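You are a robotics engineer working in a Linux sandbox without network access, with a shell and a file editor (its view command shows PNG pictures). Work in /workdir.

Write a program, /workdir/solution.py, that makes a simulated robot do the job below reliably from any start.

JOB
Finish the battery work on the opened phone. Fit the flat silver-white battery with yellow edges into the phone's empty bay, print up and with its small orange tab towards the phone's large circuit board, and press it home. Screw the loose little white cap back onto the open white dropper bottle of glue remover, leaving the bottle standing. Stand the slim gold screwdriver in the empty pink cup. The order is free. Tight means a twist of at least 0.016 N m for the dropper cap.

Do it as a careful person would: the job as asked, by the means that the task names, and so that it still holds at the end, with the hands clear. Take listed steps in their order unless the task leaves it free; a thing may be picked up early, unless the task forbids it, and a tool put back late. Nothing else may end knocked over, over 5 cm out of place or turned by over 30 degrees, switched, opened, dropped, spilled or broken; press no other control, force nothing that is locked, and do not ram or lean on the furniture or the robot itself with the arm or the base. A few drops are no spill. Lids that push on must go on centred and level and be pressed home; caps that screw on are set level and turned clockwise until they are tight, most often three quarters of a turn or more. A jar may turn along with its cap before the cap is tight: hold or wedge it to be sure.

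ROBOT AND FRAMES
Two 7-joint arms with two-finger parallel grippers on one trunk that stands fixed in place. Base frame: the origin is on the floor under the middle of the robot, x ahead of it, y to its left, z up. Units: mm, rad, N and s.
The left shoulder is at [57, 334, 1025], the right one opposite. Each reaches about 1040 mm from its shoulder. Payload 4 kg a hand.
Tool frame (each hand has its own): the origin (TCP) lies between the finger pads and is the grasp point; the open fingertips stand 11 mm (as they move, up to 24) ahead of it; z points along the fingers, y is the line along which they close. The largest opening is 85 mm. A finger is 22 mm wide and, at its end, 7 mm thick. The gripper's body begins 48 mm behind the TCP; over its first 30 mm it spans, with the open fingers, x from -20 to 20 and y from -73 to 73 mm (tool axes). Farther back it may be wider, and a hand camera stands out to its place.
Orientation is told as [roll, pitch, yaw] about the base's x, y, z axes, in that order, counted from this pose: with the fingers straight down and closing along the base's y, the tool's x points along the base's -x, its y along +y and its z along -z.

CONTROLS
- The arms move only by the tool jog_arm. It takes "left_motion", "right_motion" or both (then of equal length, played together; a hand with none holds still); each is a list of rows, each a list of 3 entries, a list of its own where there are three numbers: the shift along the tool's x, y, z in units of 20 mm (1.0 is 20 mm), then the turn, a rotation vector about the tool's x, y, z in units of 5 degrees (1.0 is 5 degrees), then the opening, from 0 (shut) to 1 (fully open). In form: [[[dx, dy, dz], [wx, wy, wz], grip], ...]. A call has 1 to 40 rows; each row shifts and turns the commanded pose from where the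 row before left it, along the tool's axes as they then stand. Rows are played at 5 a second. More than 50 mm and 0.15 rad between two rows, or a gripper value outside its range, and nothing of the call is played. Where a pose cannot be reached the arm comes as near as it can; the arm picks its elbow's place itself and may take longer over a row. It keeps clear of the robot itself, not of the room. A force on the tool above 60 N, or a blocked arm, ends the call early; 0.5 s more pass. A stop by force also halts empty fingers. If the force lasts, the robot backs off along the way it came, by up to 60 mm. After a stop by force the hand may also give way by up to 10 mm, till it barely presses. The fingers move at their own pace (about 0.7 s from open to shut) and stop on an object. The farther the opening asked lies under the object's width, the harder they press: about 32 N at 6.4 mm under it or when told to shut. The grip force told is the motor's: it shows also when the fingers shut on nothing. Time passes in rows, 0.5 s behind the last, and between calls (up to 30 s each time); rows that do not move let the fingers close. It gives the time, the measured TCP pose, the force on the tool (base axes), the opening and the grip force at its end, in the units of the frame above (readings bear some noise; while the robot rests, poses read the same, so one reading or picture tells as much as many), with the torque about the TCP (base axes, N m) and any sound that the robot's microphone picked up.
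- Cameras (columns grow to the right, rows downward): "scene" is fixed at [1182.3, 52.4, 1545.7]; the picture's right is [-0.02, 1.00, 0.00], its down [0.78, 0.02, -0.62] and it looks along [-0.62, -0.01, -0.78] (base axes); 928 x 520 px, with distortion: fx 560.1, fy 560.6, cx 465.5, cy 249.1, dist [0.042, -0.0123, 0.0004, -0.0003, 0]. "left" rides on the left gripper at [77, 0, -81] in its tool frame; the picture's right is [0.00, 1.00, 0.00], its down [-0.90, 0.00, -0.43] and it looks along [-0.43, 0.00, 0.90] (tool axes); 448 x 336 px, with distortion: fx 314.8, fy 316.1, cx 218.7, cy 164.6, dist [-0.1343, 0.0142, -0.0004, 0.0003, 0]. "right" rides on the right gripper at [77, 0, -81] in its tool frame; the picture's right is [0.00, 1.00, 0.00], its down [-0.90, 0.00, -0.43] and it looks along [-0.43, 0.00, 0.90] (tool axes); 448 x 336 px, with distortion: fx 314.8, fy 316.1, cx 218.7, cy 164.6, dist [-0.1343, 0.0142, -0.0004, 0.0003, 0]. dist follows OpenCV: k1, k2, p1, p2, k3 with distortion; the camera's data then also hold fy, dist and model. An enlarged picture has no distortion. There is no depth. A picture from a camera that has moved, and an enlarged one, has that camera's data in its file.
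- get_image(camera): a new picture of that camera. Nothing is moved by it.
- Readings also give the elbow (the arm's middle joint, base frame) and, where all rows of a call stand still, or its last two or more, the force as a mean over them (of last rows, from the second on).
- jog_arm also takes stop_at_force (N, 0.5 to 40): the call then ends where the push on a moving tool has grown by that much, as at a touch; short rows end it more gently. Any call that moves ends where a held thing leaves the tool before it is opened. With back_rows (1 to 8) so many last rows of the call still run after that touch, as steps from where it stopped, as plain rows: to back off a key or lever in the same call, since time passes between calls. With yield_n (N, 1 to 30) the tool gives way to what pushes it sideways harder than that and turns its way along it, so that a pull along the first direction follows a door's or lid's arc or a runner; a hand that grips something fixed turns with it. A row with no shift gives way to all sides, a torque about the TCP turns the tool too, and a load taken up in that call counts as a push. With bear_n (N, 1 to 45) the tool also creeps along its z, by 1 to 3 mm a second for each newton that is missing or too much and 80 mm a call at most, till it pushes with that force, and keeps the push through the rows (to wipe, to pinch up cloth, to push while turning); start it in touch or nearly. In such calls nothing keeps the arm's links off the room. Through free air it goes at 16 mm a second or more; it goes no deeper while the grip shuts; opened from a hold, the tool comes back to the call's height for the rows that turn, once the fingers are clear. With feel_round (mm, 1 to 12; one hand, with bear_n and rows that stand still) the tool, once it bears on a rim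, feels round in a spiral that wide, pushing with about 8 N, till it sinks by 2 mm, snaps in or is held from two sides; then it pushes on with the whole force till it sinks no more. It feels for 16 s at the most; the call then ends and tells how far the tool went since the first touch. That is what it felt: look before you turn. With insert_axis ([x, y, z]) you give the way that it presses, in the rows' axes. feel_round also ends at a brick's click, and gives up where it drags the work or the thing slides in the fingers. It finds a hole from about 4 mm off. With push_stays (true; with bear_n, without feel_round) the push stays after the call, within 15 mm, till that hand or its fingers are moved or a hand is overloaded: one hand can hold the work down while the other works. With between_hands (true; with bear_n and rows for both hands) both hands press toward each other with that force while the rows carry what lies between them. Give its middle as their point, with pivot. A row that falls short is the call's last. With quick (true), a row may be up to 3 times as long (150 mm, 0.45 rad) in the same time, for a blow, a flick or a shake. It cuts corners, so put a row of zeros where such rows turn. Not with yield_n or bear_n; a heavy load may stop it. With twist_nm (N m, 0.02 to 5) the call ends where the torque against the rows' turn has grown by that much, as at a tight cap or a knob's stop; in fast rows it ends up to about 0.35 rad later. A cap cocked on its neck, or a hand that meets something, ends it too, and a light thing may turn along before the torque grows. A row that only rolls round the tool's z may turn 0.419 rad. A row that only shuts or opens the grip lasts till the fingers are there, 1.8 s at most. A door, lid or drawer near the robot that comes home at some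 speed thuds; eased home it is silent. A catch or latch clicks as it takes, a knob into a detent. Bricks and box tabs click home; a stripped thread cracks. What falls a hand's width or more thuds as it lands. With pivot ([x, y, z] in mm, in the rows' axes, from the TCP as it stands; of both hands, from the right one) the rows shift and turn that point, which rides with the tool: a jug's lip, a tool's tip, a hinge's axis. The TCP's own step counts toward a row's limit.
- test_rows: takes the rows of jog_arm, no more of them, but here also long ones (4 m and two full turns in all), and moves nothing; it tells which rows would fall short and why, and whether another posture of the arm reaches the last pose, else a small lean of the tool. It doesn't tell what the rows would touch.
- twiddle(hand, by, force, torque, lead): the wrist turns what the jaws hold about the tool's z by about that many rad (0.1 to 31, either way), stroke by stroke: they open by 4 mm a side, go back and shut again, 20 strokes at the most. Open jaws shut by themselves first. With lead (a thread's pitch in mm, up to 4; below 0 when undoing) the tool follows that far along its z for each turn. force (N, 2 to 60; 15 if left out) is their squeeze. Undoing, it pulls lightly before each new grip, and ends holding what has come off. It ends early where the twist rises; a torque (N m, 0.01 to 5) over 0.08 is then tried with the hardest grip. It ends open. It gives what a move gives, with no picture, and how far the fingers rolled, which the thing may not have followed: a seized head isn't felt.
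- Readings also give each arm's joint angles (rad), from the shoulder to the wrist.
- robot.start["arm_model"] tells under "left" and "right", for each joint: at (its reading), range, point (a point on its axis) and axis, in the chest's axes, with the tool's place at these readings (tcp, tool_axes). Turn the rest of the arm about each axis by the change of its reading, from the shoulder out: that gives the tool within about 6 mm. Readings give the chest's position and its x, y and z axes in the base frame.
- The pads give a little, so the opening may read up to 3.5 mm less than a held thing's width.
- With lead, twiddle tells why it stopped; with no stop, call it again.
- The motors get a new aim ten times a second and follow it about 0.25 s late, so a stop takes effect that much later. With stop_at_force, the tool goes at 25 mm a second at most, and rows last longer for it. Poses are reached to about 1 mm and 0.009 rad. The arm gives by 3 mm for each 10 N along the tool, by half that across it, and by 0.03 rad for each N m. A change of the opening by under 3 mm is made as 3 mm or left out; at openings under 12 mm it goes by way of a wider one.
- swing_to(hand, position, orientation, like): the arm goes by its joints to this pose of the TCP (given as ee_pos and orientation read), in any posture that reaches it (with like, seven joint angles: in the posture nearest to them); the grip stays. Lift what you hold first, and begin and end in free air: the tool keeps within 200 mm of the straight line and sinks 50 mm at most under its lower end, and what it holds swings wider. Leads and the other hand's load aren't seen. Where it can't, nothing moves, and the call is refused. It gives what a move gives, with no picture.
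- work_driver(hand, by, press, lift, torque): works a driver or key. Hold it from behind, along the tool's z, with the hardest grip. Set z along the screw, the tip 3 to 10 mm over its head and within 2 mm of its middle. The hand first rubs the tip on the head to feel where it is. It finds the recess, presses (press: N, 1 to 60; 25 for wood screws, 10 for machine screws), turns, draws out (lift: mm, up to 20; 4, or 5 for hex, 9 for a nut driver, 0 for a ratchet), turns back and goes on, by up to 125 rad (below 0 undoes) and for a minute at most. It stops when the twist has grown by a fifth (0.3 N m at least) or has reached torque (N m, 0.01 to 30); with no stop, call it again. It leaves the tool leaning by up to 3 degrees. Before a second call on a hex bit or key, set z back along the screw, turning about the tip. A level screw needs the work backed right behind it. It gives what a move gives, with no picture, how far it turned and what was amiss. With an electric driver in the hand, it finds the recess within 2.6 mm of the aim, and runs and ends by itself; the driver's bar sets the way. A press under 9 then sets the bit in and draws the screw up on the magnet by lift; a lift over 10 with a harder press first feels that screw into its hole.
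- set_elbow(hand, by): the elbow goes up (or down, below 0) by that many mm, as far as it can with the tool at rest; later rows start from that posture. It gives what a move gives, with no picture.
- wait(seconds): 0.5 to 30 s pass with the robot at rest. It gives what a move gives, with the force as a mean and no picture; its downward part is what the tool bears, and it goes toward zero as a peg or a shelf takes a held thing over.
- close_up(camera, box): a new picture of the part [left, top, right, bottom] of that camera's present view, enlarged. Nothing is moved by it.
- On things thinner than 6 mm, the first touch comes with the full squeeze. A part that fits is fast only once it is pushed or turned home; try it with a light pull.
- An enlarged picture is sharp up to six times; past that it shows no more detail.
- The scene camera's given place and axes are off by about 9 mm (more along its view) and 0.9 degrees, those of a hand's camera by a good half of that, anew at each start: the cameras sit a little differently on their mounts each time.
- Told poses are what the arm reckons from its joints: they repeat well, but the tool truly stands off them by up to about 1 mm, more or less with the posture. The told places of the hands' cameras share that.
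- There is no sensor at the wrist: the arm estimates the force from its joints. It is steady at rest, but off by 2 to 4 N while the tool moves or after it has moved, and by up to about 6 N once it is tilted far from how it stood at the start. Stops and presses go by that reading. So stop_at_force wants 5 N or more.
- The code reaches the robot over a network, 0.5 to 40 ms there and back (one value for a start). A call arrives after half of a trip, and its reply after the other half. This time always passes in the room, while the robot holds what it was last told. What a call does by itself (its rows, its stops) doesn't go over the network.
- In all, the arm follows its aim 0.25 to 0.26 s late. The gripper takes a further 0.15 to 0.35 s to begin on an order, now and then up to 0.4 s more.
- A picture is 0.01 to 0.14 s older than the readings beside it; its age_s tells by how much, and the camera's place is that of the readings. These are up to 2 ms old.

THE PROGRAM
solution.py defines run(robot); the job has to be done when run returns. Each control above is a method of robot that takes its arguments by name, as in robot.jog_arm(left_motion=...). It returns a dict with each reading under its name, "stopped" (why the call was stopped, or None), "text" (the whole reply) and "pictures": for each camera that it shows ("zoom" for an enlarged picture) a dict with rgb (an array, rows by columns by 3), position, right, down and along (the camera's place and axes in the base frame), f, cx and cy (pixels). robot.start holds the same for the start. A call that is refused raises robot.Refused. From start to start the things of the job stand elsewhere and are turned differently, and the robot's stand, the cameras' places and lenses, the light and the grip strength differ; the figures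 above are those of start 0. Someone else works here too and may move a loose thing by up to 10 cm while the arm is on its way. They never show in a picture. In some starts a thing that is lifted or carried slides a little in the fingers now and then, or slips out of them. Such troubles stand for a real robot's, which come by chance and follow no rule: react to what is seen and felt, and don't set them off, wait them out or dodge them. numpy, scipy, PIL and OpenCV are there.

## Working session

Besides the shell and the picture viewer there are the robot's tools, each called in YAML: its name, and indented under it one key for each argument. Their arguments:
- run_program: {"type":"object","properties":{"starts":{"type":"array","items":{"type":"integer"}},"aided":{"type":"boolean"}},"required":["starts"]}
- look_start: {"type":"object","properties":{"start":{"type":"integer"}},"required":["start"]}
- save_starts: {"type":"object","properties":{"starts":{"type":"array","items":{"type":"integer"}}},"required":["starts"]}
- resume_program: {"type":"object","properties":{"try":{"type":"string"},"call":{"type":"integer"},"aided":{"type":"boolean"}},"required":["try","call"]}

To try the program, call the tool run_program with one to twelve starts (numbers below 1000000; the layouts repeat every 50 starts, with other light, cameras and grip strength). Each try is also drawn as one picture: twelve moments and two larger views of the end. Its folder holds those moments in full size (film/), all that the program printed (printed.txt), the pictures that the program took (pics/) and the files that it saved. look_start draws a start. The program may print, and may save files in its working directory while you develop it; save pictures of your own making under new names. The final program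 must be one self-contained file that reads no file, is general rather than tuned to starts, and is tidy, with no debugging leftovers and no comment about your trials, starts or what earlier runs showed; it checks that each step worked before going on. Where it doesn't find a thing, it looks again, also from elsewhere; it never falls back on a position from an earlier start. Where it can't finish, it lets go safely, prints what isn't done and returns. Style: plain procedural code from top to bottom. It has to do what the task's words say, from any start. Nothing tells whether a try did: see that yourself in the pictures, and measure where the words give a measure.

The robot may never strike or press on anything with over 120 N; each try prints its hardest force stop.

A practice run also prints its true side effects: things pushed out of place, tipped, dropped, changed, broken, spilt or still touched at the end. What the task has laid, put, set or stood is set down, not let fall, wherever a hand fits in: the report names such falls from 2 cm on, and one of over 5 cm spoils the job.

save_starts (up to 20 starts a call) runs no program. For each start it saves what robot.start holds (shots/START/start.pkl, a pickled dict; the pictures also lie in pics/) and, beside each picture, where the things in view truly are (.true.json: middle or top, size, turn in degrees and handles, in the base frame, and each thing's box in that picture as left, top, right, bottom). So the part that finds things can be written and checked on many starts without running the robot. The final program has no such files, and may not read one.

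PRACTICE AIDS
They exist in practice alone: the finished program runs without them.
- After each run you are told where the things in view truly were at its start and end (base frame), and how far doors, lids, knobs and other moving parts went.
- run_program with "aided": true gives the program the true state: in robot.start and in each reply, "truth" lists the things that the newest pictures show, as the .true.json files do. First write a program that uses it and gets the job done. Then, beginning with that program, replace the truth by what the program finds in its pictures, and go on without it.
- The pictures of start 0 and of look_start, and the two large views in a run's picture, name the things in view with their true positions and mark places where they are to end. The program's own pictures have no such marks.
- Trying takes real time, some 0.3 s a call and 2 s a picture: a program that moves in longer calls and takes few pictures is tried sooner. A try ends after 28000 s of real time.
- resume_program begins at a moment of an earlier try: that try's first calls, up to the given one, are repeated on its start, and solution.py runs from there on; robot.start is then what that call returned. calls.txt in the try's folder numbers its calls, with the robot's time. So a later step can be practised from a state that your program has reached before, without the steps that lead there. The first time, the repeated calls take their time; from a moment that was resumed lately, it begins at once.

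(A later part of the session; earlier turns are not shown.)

```bash
cd /workdir; cat src/g_bench.py src/i_cap.py src/k_run.py
```

```text
# ---------------------------------------------------------------- getting about the bench

BENCH_HEIGHT = 760.0
HEADROOM = 70.0
WORK_AREA = np.array([(-105.0, -200.0), (105.0, 370.0)])
READY = {"left": (np.array([600.0, 200.0, 1000.0]), lean(-10, 25)), "right": (np.array([560.0, -400.0, 1060.0]), lean(10, 25, -70))}

# Equipment crowds the bench around the work area: x and y on the mat, heading, half sizes, height.
EQUIPMENT = [(262, -50, 0, (150, 180), 185), (262, 330, 0, (150, 200), 65), (20, 337, 5, (85, 48), 18),
             (-14, -332, -116, (77, 86), 165), (-84, -362, -110, (100, 25), 177), (-77, -255, 0, (14, 14), 90)]
# The room that a thing takes around and over its origin: half sizes, radius, height.
BULK = {"phone": [((88, 37), 0, 11)], "cap": [((0, 0), 7, 21)], "cup": [((0, 0), 26, 61)],
        "bottle": [((0, 0), 11.5, 32), ((0, 0), 7, 39)]}


def on_mat(x, y, z=0.0):
    p, R = THINGS["mat"]
    return p + R @ [x, y, z]


def floor_at(p):
    """The height of the mat, or of the table where the place is beside the mat."""
    middle, R = THINGS["mat"]
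    return middle[2] - MAT_THICKNESS * (np.abs((p - middle) @ R)[:2] > MAT_HALF).any()


def blocks_of(name):
    p, R = THINGS[name]
    return [(p, heading_of(R[:, 0]), half_sizes, radius, p[2] + height) for half_sizes, radius, height in BULK.get(name, [])]


def obstacles(*but):
    """Blocks for the equipment and for the things as they were last seen."""
    middle, R = THINGS["mat"]
    blocks = [(on_mat(x, y), heading_of(R[:, 0]) + heading, half_sizes, 0, middle[2] + height)
              for x, y, heading, half_sizes, height in EQUIPMENT]
    return blocks + [block for name in THINGS if name not in but for block in blocks_of(name)]


def room_at(poses, opening, blocks):
    points = hand_points(opening)
    return min(clearance(points @ R.T + p, blocks) for p, R in poses)


def roomiest(hand, choices, opening, blocks, enough):
    """Of several lists of poses that are all in reach, the first that leaves enough room, or else the most."""
    best, most = None, 0.0
    for poses in choices:
        room = room_at(poses, opening, blocks) if all(reachable(hand, *pose) for pose in poses) else 0.0
        if room > most:
            best, most = poses, room
        if room >= enough:
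            break
    return best


def travel(robot, hand, p, R, step=25.0, about=(0.0, 0.0, 0.0)):
    """Goes to a pose, in an arch if the straight way would come too near to something."""
    start, blocks = tool_pose(hand), obstacles()
    needed = min(15.0, room_at([start, (p, R)], width(hand), blocks) - 2)
    for rise in (0, 30, 60, 100, 150):
        way = poses_through([start, (start[0] + rise * UP, start[1]), (p + rise * UP, R)], step=step, about=about)
        if room_at(way, width(hand), blocks) > needed:
            break
    if rise:
        follow(robot, hand, way)
        if not move(robot, hand, *way[-1], step):
            return False
    return move(robot, hand, p, R, step, about)


def put_back(robot, hand, p, R):
    """Sets what the hand still holds down again at the pose where it was picked up."""
    over = at_height(p, max(tool_pose(hand)[0][2], p[2] + 12))
    if holding(hand) and travel(robot, hand, over, R, 12) and move(robot, hand, p + 6 * UP, R, 8):
        feel(robot, hand, -UP, 6)


def back_off(robot, hand):
    """Lets go, lifts the hand clear of the work and opens it."""
    if holding(hand):
        set_fingers(robot, hand, min(width(hand) + 10, FULL_OPENING))
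    shift(robot, hand, 55 * UP, 12, 1)
    set_fingers(robot, hand, FULL_OPENING)


def go_home(robot, hand):
    """Takes the hand to its ready pose, with the arm in the posture that it first had there."""
    p, R = READY[hand]
    options = {"like": ARMS["posture"][hand]} if hand in ARMS["posture"] else {}
    if options:
        travel(robot, hand, p, R)
    orientation = Rotation.from_matrix(R @ FINGERS_DOWN).as_euler("xyz").tolist()
    try:
        keep(robot.swing_to(hand=hand, position=p.tolist(), orientation=orientation, **options))
    except robot.Refused:
        return travel(robot, hand, p, R)
    ARMS["posture"].setdefault(hand, list(ARMS["reading"][hand + "_joint angles"]))
    return True


def face(robot, at, distance, aside=0.0, tilt=45.0, roll=0.0):
    """Points the hand camera at a place; it keeps farther off for room and leans more for reach where it has to."""
    blocks = obstacles() + [(at, 0, (1000, 1000), 0, on_mat(0, 0, HEADROOM - 15)[2])]
    for R in (lean(outward("left", at) + aside, steeper, roll) for steeper in np.arange(tilt, 81, 3)):
        camera = hand_camera(np.zeros(3), R)
        for p in (at - farther * camera["axes"][:, 2] - camera["position"] for farther in distance + np.arange(0, 300, 10)):
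            if room_at([(p, R)], width("left"), blocks) > 15:
                break
        if reachable("left", p, R):
            return travel(robot, "left", p, R) or go_home(robot, "left") and travel(robot, "left", p, R)
    return False


# ---------------------------------------------------------------- finding the things

# Views for finding the camera's true place: x and y on the mat, distance, aside, tilt, roll.
SURVEY = [(-20, 65, 260, 10, 35, 0), (-20, 175, 220, 25, 45, 0), (-30, 95, 190, 0, 25, 45), (-20, -15, 220, -20, 40, 0),
          (-20, 85, 200, 0, 65, 0), (-20, 125, 300, -5, 45, -45), (0, 20, 360, 10, 40, 0)]
# Sides to look at a thing from: aside, tilt.
SIDES = [(0, 52), (-25, 60), (25, 60)]


def mat_in_scene(view):
    """The middle of the largest patch of the mat's blue, or None."""
    red, green, blue = (cv2.GaussianBlur(view["rgb"], (0, 0), 1) + 10).transpose(2, 0, 1)
    mask = (blue > 1.5 * red) & (green > 1.3 * red) & (green > 0.5 * blue) & (green < 0.9 * blue) & (blue > 80)
    mask = cv2.morphologyEx(mask.astype(np.uint8), cv2.MORPH_OPEN, np.ones((3, 3), np.uint8))
    if mask.sum() < 500:
        return None
    _, labels, stats, _ = cv2.connectedComponentsWithStats(cv2.morphologyEx(mask, cv2.MORPH_CLOSE, np.ones((9, 9), np.uint8)))
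    areas = stats[1:, cv2.CC_STAT_AREA]
    rows, columns = np.nonzero(np.isin(labels, 1 + np.flatnonzero(areas > 0.15 * areas.max())) & (mask > 0))
    middle = cv2.minAreaRect(on_plane(view, np.c_[columns, rows], BENCH_HEIGHT)[:, :2].astype(np.float32))[0]
    return at_height(middle, BENCH_HEIGHT)


def survey(robot):
    """Finds the mat, and how the hand camera sits on its mount; False if the mat can't be made out."""
    middle = mat_in_scene(as_view(robot.get_image(camera="scene")["pictures"]["scene"]))
    if middle is None:
        return False
    THINGS["mat"] = middle, np.eye(3)
    p, R = tool_pose("left")
    view = as_view(robot.get_image(camera="left")["pictures"]["left"])
    ARMS["camera"], ARMS["mount"] = dict(view, position=R.T @ (view["position"] - p), axes=R.T @ view["axes"]), np.zeros(6)
    go_home(robot, "right")
    go_home(robot, "left")
    views = []
    for x, y, *stance in SURVEY:
        face(robot, on_mat(x, y), *stance)
        views.append(look(robot))
    ARMS["mount"] = fit_mount(views, on_mat(*SURVEY[0][:2], 5))
    views = [remounted(view, ARMS["mount"]) for view in views]
    _, p, R = scan(views[-1], KINDS["mat"], middle, 60, [yawed(heading) for heading in range(-30, 31, 2)])[0]
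    p, R, score = fit(views, KINDS["mat"], p, R, (10, 10, 10, 0.01, 0.01, 3), 8.0)
    THINGS["mat"] = p, yawed(heading_of(R[:, 0]))
    return score > 0.4


def resting(name, p):
    """The place at the height that a thing has when it rests there, on the bench or on the phone."""
    on_phone = name != "phone" and "phone" in THINGS and gap_to(p[None] - 100 * UP, blocks_of("phone")[0]) < 0
    return at_height(p, (THINGS["phone"][0][2] + 4 if on_phone else floor_at(p)) + KINDS[name]["rest"])


def best_fit(view, kind, p, spread, turns):
    """The pose near a place that agrees best with the view, and that agreement."""
    fits = [fit([view], kind, q, R, kind["slack"], 2 * kind["grain"]) for _, q, R in scan(view, kind, p, spread, turns, 3)]
    return max(fits, key=lambda found: found[2])


def sight(robot, kind, p, turns, spread):
    """Looks closely for a kind of thing near a place; gives its pose, or None if it isn't there."""
    view = look(robot, p + kind["centre"] * turns[0][:, 2], kind["size"] + 2 * spread)
    p, R, score = best_fit(view, kind, p, spread, turns)
    return (p, R) if score > kind["sure"] else None


def still_there(robot, name):
    """Checks from where the camera stands that a thing is about where it was last seen, and notes its pose anew."""
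    pose = sight(robot, dict(KINDS[name], hidden=0.5), THINGS[name][0], [THINGS[name][1]], 5)
    THINGS[name] = pose or THINGS[name]
    return pose is not None


def confirm(robot, name, p):
    """Notes a thing's pose if it shows at the same spot near this place from two sides."""
    kind, poses = KINDS[name], []
    for aside, tilt in SIDES:
        face(robot, p + kind["centre"] * UP, max(200, 1.2 * kind["size"]), aside, tilt)
        pose = sight(robot, kind, resting(name, p), kind["turns"], 12 * kind["grain"])
        for earlier in poses if pose else []:
            if norm(flat(earlier[0] - pose[0])) < 3 and angle_between(earlier[1], pose[1]) < 8:
                THINGS[name] = earlier
                return True
        poses += [pose] if pose else []
        if aside and not poses:
            break
    return False


def tiles(pitch, margin):
    """Places that cover the work area and a margin around it."""
    xs, ys = (np.linspace(low + pitch / 2, high - pitch / 2, math.ceil((high - low) / pitch))
              for low, high in WORK_AREA.T + [-margin, margin])
    return [on_mat(x, y) for x in xs for y in ys]


def locate(robot, name):
    """Finds a thing: where it was last seen or tile by tile over the work area, and then again from other sides."""
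    kind, first = KINDS[name], THINGS.get(name, tool_pose("left"))[0]
    if name in THINGS and confirm(robot, name, first):
        return True
    for (aside, tilt), margin in zip(SIDES, (0, 0, 50)):
        for tile in (resting(name, p) for p in sorted(tiles(kind["tile"], margin), key=lambda p: norm(p - first))):
            face(robot, tile + kind["centre"] * UP, 130 + kind["tile"], aside, tilt)
            view = look(robot, tile + kind["centre"] * UP, kind["tile"] + kind["size"])
            p, _, score = best_fit(view, kind, tile, 0.6 * kind["tile"], kind["turns"])
            if score > 0.8 * kind["sure"] and confirm(robot, name, p):
                return True
    THINGS.pop(name, None)
    return False


# ---------------------------------------------------------------- the cap

CAP_WIDTH, CAP_OPENING = 13.2, 26.0
CAP_SET_ON, CAP_SCREWED_DOWN = 40.3, 38.3
STROKE = 50.0
HELD_CAP = dict(KINDS["cap"], hidden=0.6, sure=0.4, slack=(1.5, 1.5, 0.1, 3, 3, 0.1))


def cap_grip(p, heading, tilt, height=2.0, opening=CAP_WIDTH):
    """The tool's pose with the finger heels beside an upright cap, `height` over its foot."""
    R = lean(heading, tilt)
    return p + yawed(heading) @ [-0.5, 0, height] - R @ finger_heel(opening), R


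def stroke_ends(tilt):
    """The tool's poses at the start and the end of one stroke on the bottle."""
    p = THINGS["bottle"][0] + CAP_SET_ON * UP
    return [cap_grip(p, outward("left", p) + side * STROKE / 2, tilt, 1.5) for side in (1, -1)]


def screwing_tilts():
    return [tilt for tilt in (40, 35, 45, 50, 55, 60) if all(reachable("left", *pose) for pose in stroke_ends(tilt))]


def pick_cap(robot):
    """Takes the standing cap by its skirt; gives its foot in the tool frame and the hand's tilt, or None."""
    p = THINGS["cap"][0]
    choices = [[cap_grip(p, outward("left", p) + aside, tilt)] for tilt in screwing_tilts() for aside in (0, 15, -15, 30, -30, 45, -45)]
    way = roomiest("left", choices, CAP_OPENING, obstacles("cap"), 10)
    if way is None:
        return None
    heading, tilt = heading_of(way[0][1][:, 2]), slope_of(-way[0][1])
    ARMS["opening"]["left"] = 50.0
    travel(robot, "left", *cap_grip(p + yawed(heading) @ [-45, 0, 45], heading, tilt))
    if not still_there(robot, "cap"):
        return None
    p = THINGS["cap"][0]
    ARMS["opening"]["left"] = CAP_OPENING
    if not (move(robot, "left", *cap_grip(p, heading, tilt, 45)) and settle(robot, "left", *cap_grip(p, heading, tilt, 4, CAP_OPENING))):
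        return None
    foot = p - feel(robot, "left", -UP, 4) * UP
    if abs(foot[2] - p[2]) > 3.5 or not settle(robot, "left", *cap_grip(foot, heading, tilt)):
        return None
    set_fingers(robot, "left", 0)
    return (in_hand("left", foot, np.eye(3))[0] * [1, 0, 1], tilt) if abs(width("left") - CAP_WIDTH) < 2.5 else None


def set_cap_on(robot, foot, tilt):
    """Carries the held cap to the bottle, lines it up by sight and lowers it onto the neck; False if that fails.

    The thread takes the cap a little higher than the bare neck stops it, so the touch tells whether it is centred.
    """
    R = stroke_ends(tilt)[0][1]
    behind = THINGS["bottle"][0] + yawed(heading_of(R[:, 2])) @ [-38, 0, 47]
    if not (shift(robot, "left", 10 * UP, 6, 1) and travel(robot, "left", behind - R @ foot, R, 15) and holding("left")):
        return False
    cap = sight(robot, HELD_CAP, tool_point("left", foot), UPRIGHT, 3)
    foot = in_hand("left", *cap)[0] if cap else foot
    if not still_there(robot, "bottle"):
        return False
    for x, y in ((0, 0), (2.5, 0), (-2.5, 0), (0, 2.5), (0, -2.5), (0, 0)):
        if not (settle(robot, "left", THINGS["bottle"][0] + [x, y, 47] - R @ foot, R) and holding("left")):
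            return False
        lower = feel(robot, "left", -UP, 47 - CAP_SET_ON)
        if not 1.1 < lower < 6:
            break
    return lower < 6 and holding("left")


def screw_stroke(robot, push):
    """Turns the held cap clockwise by one stroke while pushing on it, so that the table holds the bottle; then lets go."""
    p, R = tool_pose("left")
    axis = finger_heel(CAP_WIDTH) + 0.5 * R.T @ unit(flat(R[:, 2]))
    press = push * press_way("left", 0.3)
    turned = yawed(-STROKE) @ R
    q = p + (R - turned) @ axis
    corners = [(p, R), (p + press, R), (p + press, R), (q + press, turned), (q + press, turned), (q, turned)]
    follow(robot, "left", poses_through(corners, step=4, turn=4, about=axis), 0)
    set_fingers(robot, "left", CAP_OPENING)
    return tool_point("left", axis)


def screw_cap(robot, pushes):
    """Grips the cap on the bottle anew for each stroke; False if it isn't there to be gripped."""
    for push in pushes:
        tilts = screwing_tilts()
        ARMS["opening"]["left"] = CAP_OPENING
        if not tilts or not move(robot, "left", *stroke_ends(tilts[0])[0], 8, finger_heel(CAP_WIDTH)):
            return False
        bottle = THINGS["bottle"][0]
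        cap = sight(robot, dict(KINDS["cap"], hidden=0.6, sure=0.45), bottle + 39 * UP, UPRIGHT, 4)
        if cap:
            THINGS["bottle"] = at_height(cap[0], bottle[2]), np.eye(3)
        settle(robot, "left", *stroke_ends(tilts[0])[0])
        set_fingers(robot, "left", 0)
        if abs(width("left") - CAP_WIDTH) > 2.5:
            return False
        THINGS["bottle"] = at_height(screw_stroke(robot, push), bottle[2]), np.eye(3)
    return True


def cap_height(robot):
    """How high the cap's foot stands over the bottle's, seen from the side; None if it isn't on the standing bottle."""
    for aside in (0, -25, 25):
        face(robot, THINGS["bottle"][0] + 35 * UP, 220, aside, 78)
        view = look(robot, THINGS["bottle"][0] + 32 * UP, 80)
        p, R, bottle_score = best_fit(view, dict(KINDS["bottle"], edges=shoulder_edges), THINGS["bottle"][0], 8, UPRIGHT)
        q, _, cap_score = fit([view], KINDS["cap"], p + 39 * UP, R, (0.05, 0.05, 3, 0.1, 0.1, 0.1), 2.5)
        if bottle_score > 0.45 and cap_score > 0.45:
            THINGS["bottle"] = p, np.eye(3)
            return q[2] - p[2]
    return None


def tighten_cap(robot):
    """Screws the cap down until it is seen at the end of its thread, and then pulls it tight; None if it isn't on."""
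    screw_stroke(robot, 4)
    down = False
    for pushes in [[4, 6, 8, 12, 12, 16, 16]] + [[18, 18, 18]] * 5:
        turned = screw_cap(robot, pushes)
        back_off(robot, "left")
        height = cap_height(robot)
        if height is None:
            return None
        was_down, down = down, abs(height - CAP_SCREWED_DOWN) < 0.5
        if was_down and turned and down:
            return True
    return False


def close_bottle(robot):
    """Sets the cap on the bottle and screws it tight, starting over whenever a step goes wrong."""
    for _ in range(8):
        if not (locate(robot, "bottle") and locate(robot, "cap")):
            return False
        grip = pick_cap(robot)
        if grip:
            picked_at = tool_pose("left")
            THINGS.pop("cap")
            if set_cap_on(robot, *grip):
                tight = tighten_cap(robot)
                if tight is not None:
                    return tight
                continue
            put_back(robot, "left", *picked_at)
            THINGS["cap"] = resting("cap", tool_point("left", grip[0])), np.eye(3)
        back_off(robot, "left")
    return False


# ---------------------------------------------------------------- the job

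def run(robot):
    keep(robot.start)
    if not (survey(robot) or survey(robot)):
        print("Nothing is done: the work mat was not found.")
        return
    for names in (("phone", "cup"), ("bottle", "cap")):
        for name in names:
            locate(robot, name)
        go_home(robot, "left")
    for step, what in ((fit_battery, "The battery is not home in the phone."), (close_bottle, "The cap is not tight on the bottle."),
                       (put_driver_away, "The screwdriver does not stand in the cup.")):
        if not step(robot):
            print(what)
        go_home(robot, "left")
```

```bash
cd /workdir; cat src/c_camera.py src/d_models.py src/e_kinds.py
```

```text
# ---------------------------------------------------------------- cameras

def as_view(picture):
    """A picture freed of lens distortion, with its camera and a mask of the pixels that show the room."""
    lens = np.array([[picture["f"], 0, picture["cx"]], [0, picture.get("fy", picture["f"]), picture["cy"]], [0, 0, 1]])
    dist = np.array(picture.get("dist", np.zeros(5)), float)
    left, _, right = np.linalg.svd(np.column_stack([picture["right"], picture["down"], picture["along"]]))
    rgb = picture["rgb"].astype(np.float32)
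    return {"rgb": cv2.undistort(rgb, lens, dist), "free": cv2.undistort(np.ones(rgb.shape[:2], np.float32), lens, dist),
            "position": np.array(picture["position"], float), "axes": left @ right, "lens": lens, "dist": dist}


def remounted(view, mount):
    """The view of a camera that sits off its told place by mount (a rotation vector and a shift)."""
    return dict(view, position=view["position"] + view["axes"] @ mount[3:], axes=view["axes"] @ rot(mount[:3]))


def project(view, points):
    q = (np.asarray(points, float) - view["position"]) @ view["axes"] @ view["lens"].T
    return q[..., :2] / np.maximum(q[..., 2:], 1.0)


def camera_rays(view, pixels):
    """Unit rays through the pixels, in the camera's own axes."""
    pixels = np.asarray(pixels, float).reshape(-1, 2)
    rays = np.c_[pixels, np.ones(len(pixels))] @ np.linalg.inv(view["lens"]).T
    return rays / np.linalg.norm(rays, axis=1, keepdims=True)


def on_plane(view, pixels, z):
    rays = camera_rays(view, pixels) @ view["axes"].T
    return view["position"] + rays * ((z - view["position"][2]) / rays[:, 2:])


def pixels_per_mm(view, p):
    return view["lens"][0, 0] / norm(p - view["position"])


def sample(image, pixels):
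    pixels = np.asarray(pixels, np.float32)
    return cv2.remap(image, pixels[..., 0], pixels[..., 1], cv2.INTER_LINEAR, borderValue=0)


def in_sight(view, pixels):
    return sample(view["free"], pixels) > 0.99


def plan_grid(middle, half, mm_per_cell):
    """A square grid of places on a level plane; rows run along x and columns along y."""
    steps = np.arange(-half, half + mm_per_cell / 2, mm_per_cell)
    return middle + np.stack(np.broadcast_arrays(steps[:, None], steps[None, :], 0.0), -1)


def hand_camera(p, R):
    """The left hand's camera, which does all the close looking, as it stands with the tool at this pose."""
    camera = remounted(ARMS["camera"], ARMS["mount"])
    return dict(camera, position=p + R @ camera["position"], axes=R @ camera["axes"])


def look(robot, at=None, size=None):
    """The hand camera's whole picture, or an enlarged one `size` high around a place, with the fingers masked."""
    p, R = tool_pose("left")
    if at is None:
        picture = robot.get_image(camera="left")["pictures"]["left"]
    else:
        camera = hand_camera(p, R)
        frame = np.array(camera["free"].shape[::-1], float)
        half = frame / 2 * np.clip(size * pixels_per_mm(camera, at) / frame[1], 1 / 6, 0.95)
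        ray = unit((at - camera["position"]) @ camera["axes"])
        pixel = cv2.projectPoints(np.maximum(ray, [-1, -1, 0.7])[None], np.zeros(3), np.zeros(3), camera["lens"], camera["dist"])[0]
        middle = np.clip(pixel.ravel(), half, frame - half)
        box = [int(v) for v in np.r_[middle - half, middle + half]]
        picture = robot.close_up(camera="left", box=box)["pictures"]["zoom"]
    view = remounted(dict(as_view(picture), position=p + R @ ARMS["camera"]["position"]), ARMS["mount"])
    for part in hand_parts(width("left"))[:8]:
        corners = np.clip(project(view, part.reshape(-1, 3) @ R.T + p), -9000, 9000)
        cv2.fillConvexPoly(view["free"], cv2.convexHull(corners.astype(np.int32)), 0.0)
    margin = 2 * int(1 + pixels_per_mm(view, p)) + 1
    view["free"] = cv2.erode(view["free"], np.ones((margin, margin), np.uint8), borderValue=1.0)
    return view


# ---------------------------------------------------------------- what the things look like
# A thing is told by its edges. Each row of an edge table holds a point, the edge's direction, a way across
# the edge, and whether that way is sure to lead to the brighter side (1) or may lead to either (0).

def lightness(rgb):
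    return np.log(rgb.mean(2) + 150)


def warmth(rgb):
    return np.log((rgb[..., :2].mean(2) + 25) / (rgb[..., 2] + 25))


def blueness(rgb):
    return np.log((rgb[..., 2] + 25) / (rgb[..., 0] + 25))


def pinkness(rgb):
    return np.log((rgb[..., 0] + 25) / (rgb[..., 1] + 25))


def edge_rows(points, directions, across, sure):
    points = np.asarray(points, float).reshape(-1, 3)
    return np.c_[points, np.broadcast_to(directions, points.shape), np.broadcast_to(across, points.shape),
                 np.broadcast_to(sure, len(points))]


def patch_edges(x0, x1, y0, y1, z, bright, spacing):
    """The outline of a level rectangle that is brighter (1) or darker (-1) than what lies around it."""
    corners = np.array([(x0, y0, z), (x1, y0, z), (x1, y1, z), (x0, y1, z)], float)
    sides = []
    for a, b in zip(corners, np.roll(corners, -1, axis=0)):
        count = max(2, round(norm(b - a) / spacing))
        shares = 0.05 + 0.9 * (np.arange(count) + 0.5) / count
        sides.append(edge_rows(a + np.outer(shares, b - a), unit(b - a), bright * np.cross(UP, unit(b - a)), 1))
    return np.vstack(sides)


def spun(pair, angles):
    """A (radius, height) pair turned about the z axis."""
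    return np.stack(np.broadcast_arrays(pair[0] * np.cos(angles), pair[0] * np.sin(angles), pair[1]), -1)


def hole_edges(middle, radius, spacing):
    """The outline of a level disc that is darker than what lies around it."""
    angles = np.linspace(0, 2 * np.pi, int(2 * np.pi * radius / spacing), endpoint=False)
    return edge_rows(middle + spun((radius, 0), angles), spun((1, 0), angles + np.pi / 2), spun((1, 0), angles), 1)


def turned_edges(profile, eye, up, spacing, shaded):
    """The edges that a solid of revolution shows to the eye.

    A shaded solid is plain white: faces are the brighter the more they look up, and its outline may be darker or
    brighter than what is behind it. Any other solid stands out by its colour and shows its outline alone.
    """
    profile = np.array([(0, profile[0][1]), *profile, (0, profile[-1][1])], float)
    runs = np.diff(profile, axis=0)
    lengths = np.linalg.norm(runs, axis=1)
    normals = runs[:, ::-1] * [1, -1] / lengths[:, None]
    rows = []
    for k in range(1, len(runs)):
        angles = np.linspace(0, 2 * np.pi, max(8, int(2 * np.pi * profile[k, 0] / spacing)), endpoint=False)
        points, rounds = spun(profile[k], angles), spun((1, 0), angles + np.pi / 2)
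        lower, upper = spun(normals[k - 1], angles), spun(normals[k], angles)
        shows = [((eye - points) * normal).sum(1) > 0 for normal in (lower, upper)]
        rows.append(edge_rows(points, rounds, -(lower + upper), not shaded)[shows[0] != shows[1]])
        if shaded:
            step = (upper - lower) @ up
            onward = spun(runs[k] / lengths[k], angles) * np.sign(step)[:, None]
            rows.append(edge_rows(points, rounds, onward, 1)[shows[0] & shows[1] & (np.abs(step) > 0.2)])
    for start, run, length, normal in zip(profile, runs, lengths, normals):
        count = round(length / spacing)
        for radius, height in (start + run * (i + 0.5) / count for i in range(count if abs(normal[0]) > 0.1 else 0)):
            cosine = (normal[0] * radius - normal[1] * (eye[2] - height)) / (normal[0] * norm(eye[:2]) + 1e-9)
            if abs(cosine) < 1:
                angles = math.atan2(eye[1], eye[0]) + math.acos(cosine) * np.array([-1, 1])
                rows.append(edge_rows(spun((radius, height), angles), spun(run / length, angles), -spun(normal, angles), not shaded))
    rows = np.vstack(rows)
    ways = (eye - rows[:, :3]) / np.linalg.norm(eye - rows[:, :3], axis=1, keepdims=True)
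    path = rows[:, None, :3] + ways[:, None] * np.arange(1.0, 60.0)[:, None]
    radii = np.interp(path[..., 2], profile[1:-1, 1], profile[1:-1, 0], left=0, right=0)
    return rows[~(np.linalg.norm(path[..., :2], axis=-1) < radii - 0.15).any(1)]


# ---------------------------------------------------------------- finding edges in pictures

def edges_in_picture(view, edges, p, R):
    """Where the edges lie in the picture, and the unit steps that lead across them there."""
    points = edges[:, :3] @ R.T + p
    pixels = project(view, points)
    along = project(view, points + 0.1 * edges[:, 3:6] @ R.T) - pixels
    across = along[:, ::-1] * [-1, 1] / (np.linalg.norm(along, axis=1, keepdims=True) + 1e-9)
    towards = project(view, points + 0.1 * edges[:, 6:9] @ R.T) - pixels
    return pixels, across * np.where((towards * across).sum(1, keepdims=True) < 0, -1, 1)


def edges_of(kind, view, p, R, spacing):
    return kind["edges"](R.T @ (view["position"] - p), R[2], spacing)


def edge_fields(view, kind, blur):
    """At each pixel the direction in which the image brightens, and that direction's double angle."""
    image = cv2.GaussianBlur(kind["channel"](view["rgb"]), (0, 0), blur)
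    gx, gy = (cv2.Sobel(image, cv2.CV_32F, dx, 1 - dx) / 8 * blur * 2.5 for dx in (1, 0))
    power = gx * gx + gy * gy + kind["contrast"] ** 2
    fields = np.dstack([gx / np.sqrt(power), gy / np.sqrt(power), (gx * gx - gy * gy) / power, 2 * gx * gy / power])
    return fields * cv2.erode(view["free"], np.ones((5, 5), np.uint8))[..., None]


def field_weights(edges, across):
    (nx, ny), sure = across.T, edges[:, 9]
    return np.float32([sure * nx, sure * ny, (1 - sure) * (nx * nx - ny * ny), (1 - sure) * 2 * nx * ny]).T


def agreement(view, kind, p, R):
    """How well the picture shows the thing at this pose: 1 at best, about 0 for anything else.

    Edges out of sight count against it, unless the kind allows for that share of them to be hidden.
    """
    edges = edges_of(kind, view, p, R, kind["spacing"] / 3)
    pixels, across = edges_in_picture(view, edges, p, R)
    fields = edge_fields(view, kind, max(1.2, 0.25 * kind["grain"] * pixels_per_mm(view, p)))
    total = (sample(fields, pixels[None])[0] * field_weights(edges, across)).sum()
    return total / max(in_sight(view, pixels[None]).sum(), (1 - kind.get("hidden", 0.0)) * len(edges))


def scan(view, kind, middle, half, turns, count=1):
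    """Slides the thing's edges over a level square, in each of the turns; gives the best (score, place, turn)s."""
    step = kind["grain"]
    fields = edge_fields(view, kind, max(0.8, 0.6 * step * pixels_per_mm(view, middle)))
    grid = plan_grid(middle, half, step)
    to_pixels = view["lens"] @ view["axes"].T
    scores = np.zeros((len(turns), *grid.shape[:2]), np.float32)
    for score, R in zip(scores, turns):
        edges = edges_of(kind, view, middle, R, kind["spacing"])
        for point, weights in zip(edges[:, :3], field_weights(edges, edges_in_picture(view, edges, middle, R)[1])):
            warp = to_pixels @ np.column_stack([(0, step, 0), (step, 0, 0), grid[0, 0] + R @ point - view["position"]])
            score += cv2.warpPerspective(fields, warp, score.shape, flags=cv2.INTER_NEAREST | cv2.WARP_INVERSE_MAP) @ weights
        score /= len(edges)
    found = []
    for _ in range(count):
        k, i, j = np.unravel_index(scores.argmax(), scores.shape)
        found.append((scores[k, i, j], grid[i, j], turns[k]))
        alike = [n for n, R in enumerate(turns) if angle_between(R, turns[k]) < 30]
        scores[alike, max(0, i - 5):i + 6, max(0, j - 5):j + 6] = -1
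    return found


def nearest_edges(view, image, kind, p, R, reach):
    """Looks across each of the thing's edges for the step in the image; gives the points, their pixels and ways across."""
    edges = edges_of(kind, view, p, R, kind["spacing"] / 3)
    pixels, across = edges_in_picture(view, edges, p, R)
    span = reach * pixels_per_mm(view, p) + 2
    offsets = np.arange(-span, span + 0.01, 0.5)
    line = pixels[:, None] + offsets[:, None] * across[:, None]
    values = sample(image, line)
    steps, offsets = values[:, 8:] - values[:, :-8], offsets[4:-4]
    steps = np.where(edges[:, 9:] > 0, steps, np.abs(steps))
    peak = (steps * (1 - 0.5 * (offsets / offsets[0]) ** 2)).argmax(1)
    height = steps[np.arange(len(peak)), peak]
    weights = np.clip(steps - 0.6 * height[:, None], 0, None) * (np.abs(np.arange(len(offsets)) - peak[:, None]) < 7)
    found_at = pixels + across * ((weights * offsets).sum(1) / (weights.sum(1) + 1e-9))[:, None]
    found = in_sight(view, line).all(1) & (height > kind["contrast"])
    return edges[found, :3], found_at[found], across[found]


def fit(views, kind, p, R, slack, reach):
    """Fits the thing's pose to its edges in the views.

    slack tells how far each of three shifts (mm, base axes) and three turns (degrees, the thing's axes) may be
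    off. Gives the pose and how well the views agree with it.
    """
    images = [cv2.GaussianBlur(kind["channel"](view["rgb"]), (0, 0), 1.0) for view in views]
    slack, x = np.array(slack, float), np.zeros(6)

    def posed(x):
        return p + x[:3], R @ rot(np.radians(x[3:]))

    def gaps(x):
        place, turn = posed(x)
        return np.concatenate([((project(view, points @ turn.T + place) - pixels) * across).sum(1) / pixels_per_mm(view, p)
                               for view, (points, pixels, across) in zip(views, found)])

    fine = max(0.6, 1.5 / pixels_per_mm(views[0], p))
    for reach in np.geomspace(max(reach, fine), fine, 4):
        found = [nearest_edges(view, image, kind, *posed(x), reach) for view, image in zip(views, images)]
        for _ in range(3):
            weights = 1 / (1 + (gaps(x) / (0.2 + reach / 4)) ** 2)
            x = bettered(lambda x: np.r_[gaps(x) * weights / 0.3, x / slack], x, slack)
    return *posed(x), np.mean([agreement(view, kind, *posed(x)) for view in views])


# ---------------------------------------------------------------- the things of the job
# Frames: the mat's is on its top face, the phone's in the middle of the bay's floor with x towards the main board,
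# the battery's in the middle of its label with x towards the tab. The turned things have z along their axis, from
# their foot; the screwdriver's runs from its middle towards the tip.

MAT_HALF, MAT_THICKNESS = np.array([96.0, 163.0]), 3.0
BATTERY_WIDTH, BATTERY_THICKNESS = 62.5, 4.2
CAP = [(6.6, 0), (6.6, 9), (2.75, 9), (1.1, 21)]
BOTTLE = [(11.4, 0), (11.4, 28), (5.5, 34), (5.5, 38)]
CUP = [(20.5, 0), (25.6, 61)]
DRIVER_HANDLE = [(6.0, -53), (5.4, -50), (4.0, -47.5), (4.8, -44), (4.8, -19), (4.0, -8), (4.8, 10), (4.7, 20), (3.7, 29), (1.7, 36.5)]
DRIVER_TIP = 53.0


def finger_edges(eye, up, spacing):
    """The pale strips on the camera's side of the fully open fingers, in the tool frame."""
    along = np.outer(np.arange(-24.5, 6, spacing / 2), UP)
    across = np.outer(np.linspace(45.3, 48.6, 6), [0, 1, 0])
    return np.vstack([rows for side in (-1, 1) for rows in (
        edge_rows(along + [11, side * 44.3, 0], UP, [0, side, 0], 1), edge_rows(along + [11, side * 49.6, 0], UP, [0, -side, 0], 1),
        edge_rows(side * across + [11, 0, -26.2], [0, 1, 0], UP, 1), edge_rows(side * across + [11, 0, 8.5], [0, 1, 0], UP, 0))])


def mat_edges(eye, up, spacing):
    return patch_edges(-MAT_HALF[0], MAT_HALF[0], -MAT_HALF[1], MAT_HALF[1], -0.5, 1, spacing)


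def board_edges(eye, up, spacing):
    """The small board, and the shields, chips and lens of the main board."""
    return np.vstack([patch_edges(-64.4, -50.5, -24, 24, 1.2, -1, spacing), patch_edges(52.9, 73.3, -25.2, -6.3, 2.8, 1, spacing),
                      patch_edges(54.2, 78.6, -3.4, 6.6, 3.3, 1, spacing), patch_edges(61.2, 69.2, -2.6, 4.3, 3.3, -1, spacing / 2),
                      patch_edges(79.2, 87, -19.5, -11.6, 2.8, -1, spacing / 2), hole_edges((82.3, 21.7, 3.3), 2.9, spacing / 2.2)])


def phone_edges(eye, up, spacing):
    return np.vstack([patch_edges(-43.7, 43.7, -7.9, 7.9, 0, -1, spacing), board_edges(eye, up, spacing)])


def battery_edges(eye, up, spacing):
    return np.vstack([patch_edges(39.0, 41.5, -30.5, 30.5, 0, 1, spacing), patch_edges(-41.5, -38.5, -30.5, 30.5, 0, 1, spacing),
                      patch_edges(45, 53.5, 15.5, 22.5, -1.5, 1, spacing)])


def cap_edges(eye, up, spacing):
    return turned_edges(CAP, eye, up, spacing, True)


def bottle_edges(eye, up, spacing):
    return turned_edges(BOTTLE, eye, up, spacing, True)


def shoulder_edges(eye, up, spacing):
    """The edges of the bottle that tell its height when it wears the cap."""
    edges = bottle_edges(eye, up, spacing)
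    return edges[(edges[:, 2] > 2) & (edges[:, 2] < np.where(edges[:, 9] > 0, 30, 27))]


def cup_edges(eye, up, spacing):
    return np.vstack([turned_edges(CUP, eye, up, spacing, False), hole_edges(CUP[-1][1] * UP, 23.0, spacing)])


def driver_edges(eye, up, spacing):
    return turned_edges(DRIVER_HANDLE, eye, up, spacing, False)


UPRIGHT = [np.eye(3)]
LYING_FLAT = [yawed(heading) for heading in range(0, 360, 5)]
ON_ITS_SIDE = [turn @ rot([0, math.pi / 2, 0]) for turn in LYING_FLAT]

# contrast is the least step that counts as an edge, grain the step of a search, spacing that of the edge points and
# sure the least agreement that is believed. size and centre frame a close picture, tile is the width searched in
# one picture. At rest a thing has one of its turns and its origin is `rest` over the bench, give or take slack (see fit).
KINDS = {
    "fingers": dict(edges=finger_edges, channel=lightness, contrast=0.03, grain=1.0, spacing=8.0),
    "mat": dict(edges=mat_edges, channel=blueness, contrast=0.15, grain=3.0, spacing=30.0, hidden=0.6),
    "phone": dict(edges=phone_edges, channel=lightness, contrast=0.06, grain=2.5, spacing=10.0, sure=0.72,
                  size=170, centre=0, tile=210, turns=LYING_FLAT, rest=6.5, slack=(5, 5, 3, 0.5, 5, 5)),
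    "battery": dict(edges=battery_edges, channel=warmth, contrast=0.12, grain=2.0, spacing=9.0, sure=0.75,
                    size=115, centre=0, tile=105, turns=LYING_FLAT, rest=BATTERY_THICKNESS, slack=(5, 5, 8, 8, 8, 5)),
    "cap": dict(edges=cap_edges, channel=lightness, contrast=0.015, grain=0.8, spacing=2.5, sure=0.55,
                size=32, centre=10, tile=105, turns=UPRIGHT, rest=0.0, slack=(3, 3, 0.05, 0.1, 0.1, 0.1)),
    "bottle": dict(edges=bottle_edges, channel=lightness, contrast=0.015, grain=1.0, spacing=4.0, sure=0.45,
                   size=52, centre=21, tile=105, turns=UPRIGHT, rest=0.0, slack=(3, 3, 0.05, 0.1, 0.1, 0.1)),
    "cup": dict(edges=cup_edges, channel=pinkness, contrast=0.07, grain=2.0, spacing=9.0, sure=0.6,
                size=100, centre=32, tile=210, turns=UPRIGHT, rest=0.0, slack=(5, 5, 0.1, 0.1, 0.1, 0.1)),
    "driver": dict(edges=driver_edges, channel=warmth, contrast=0.2, grain=2.0, spacing=6.0, sure=0.75,
                   size=120, centre=0, tile=210, turns=ON_ITS_SIDE, rest=4.8, slack=(5, 5, 0.3, 5, 0.5, 0.1)),
}
```

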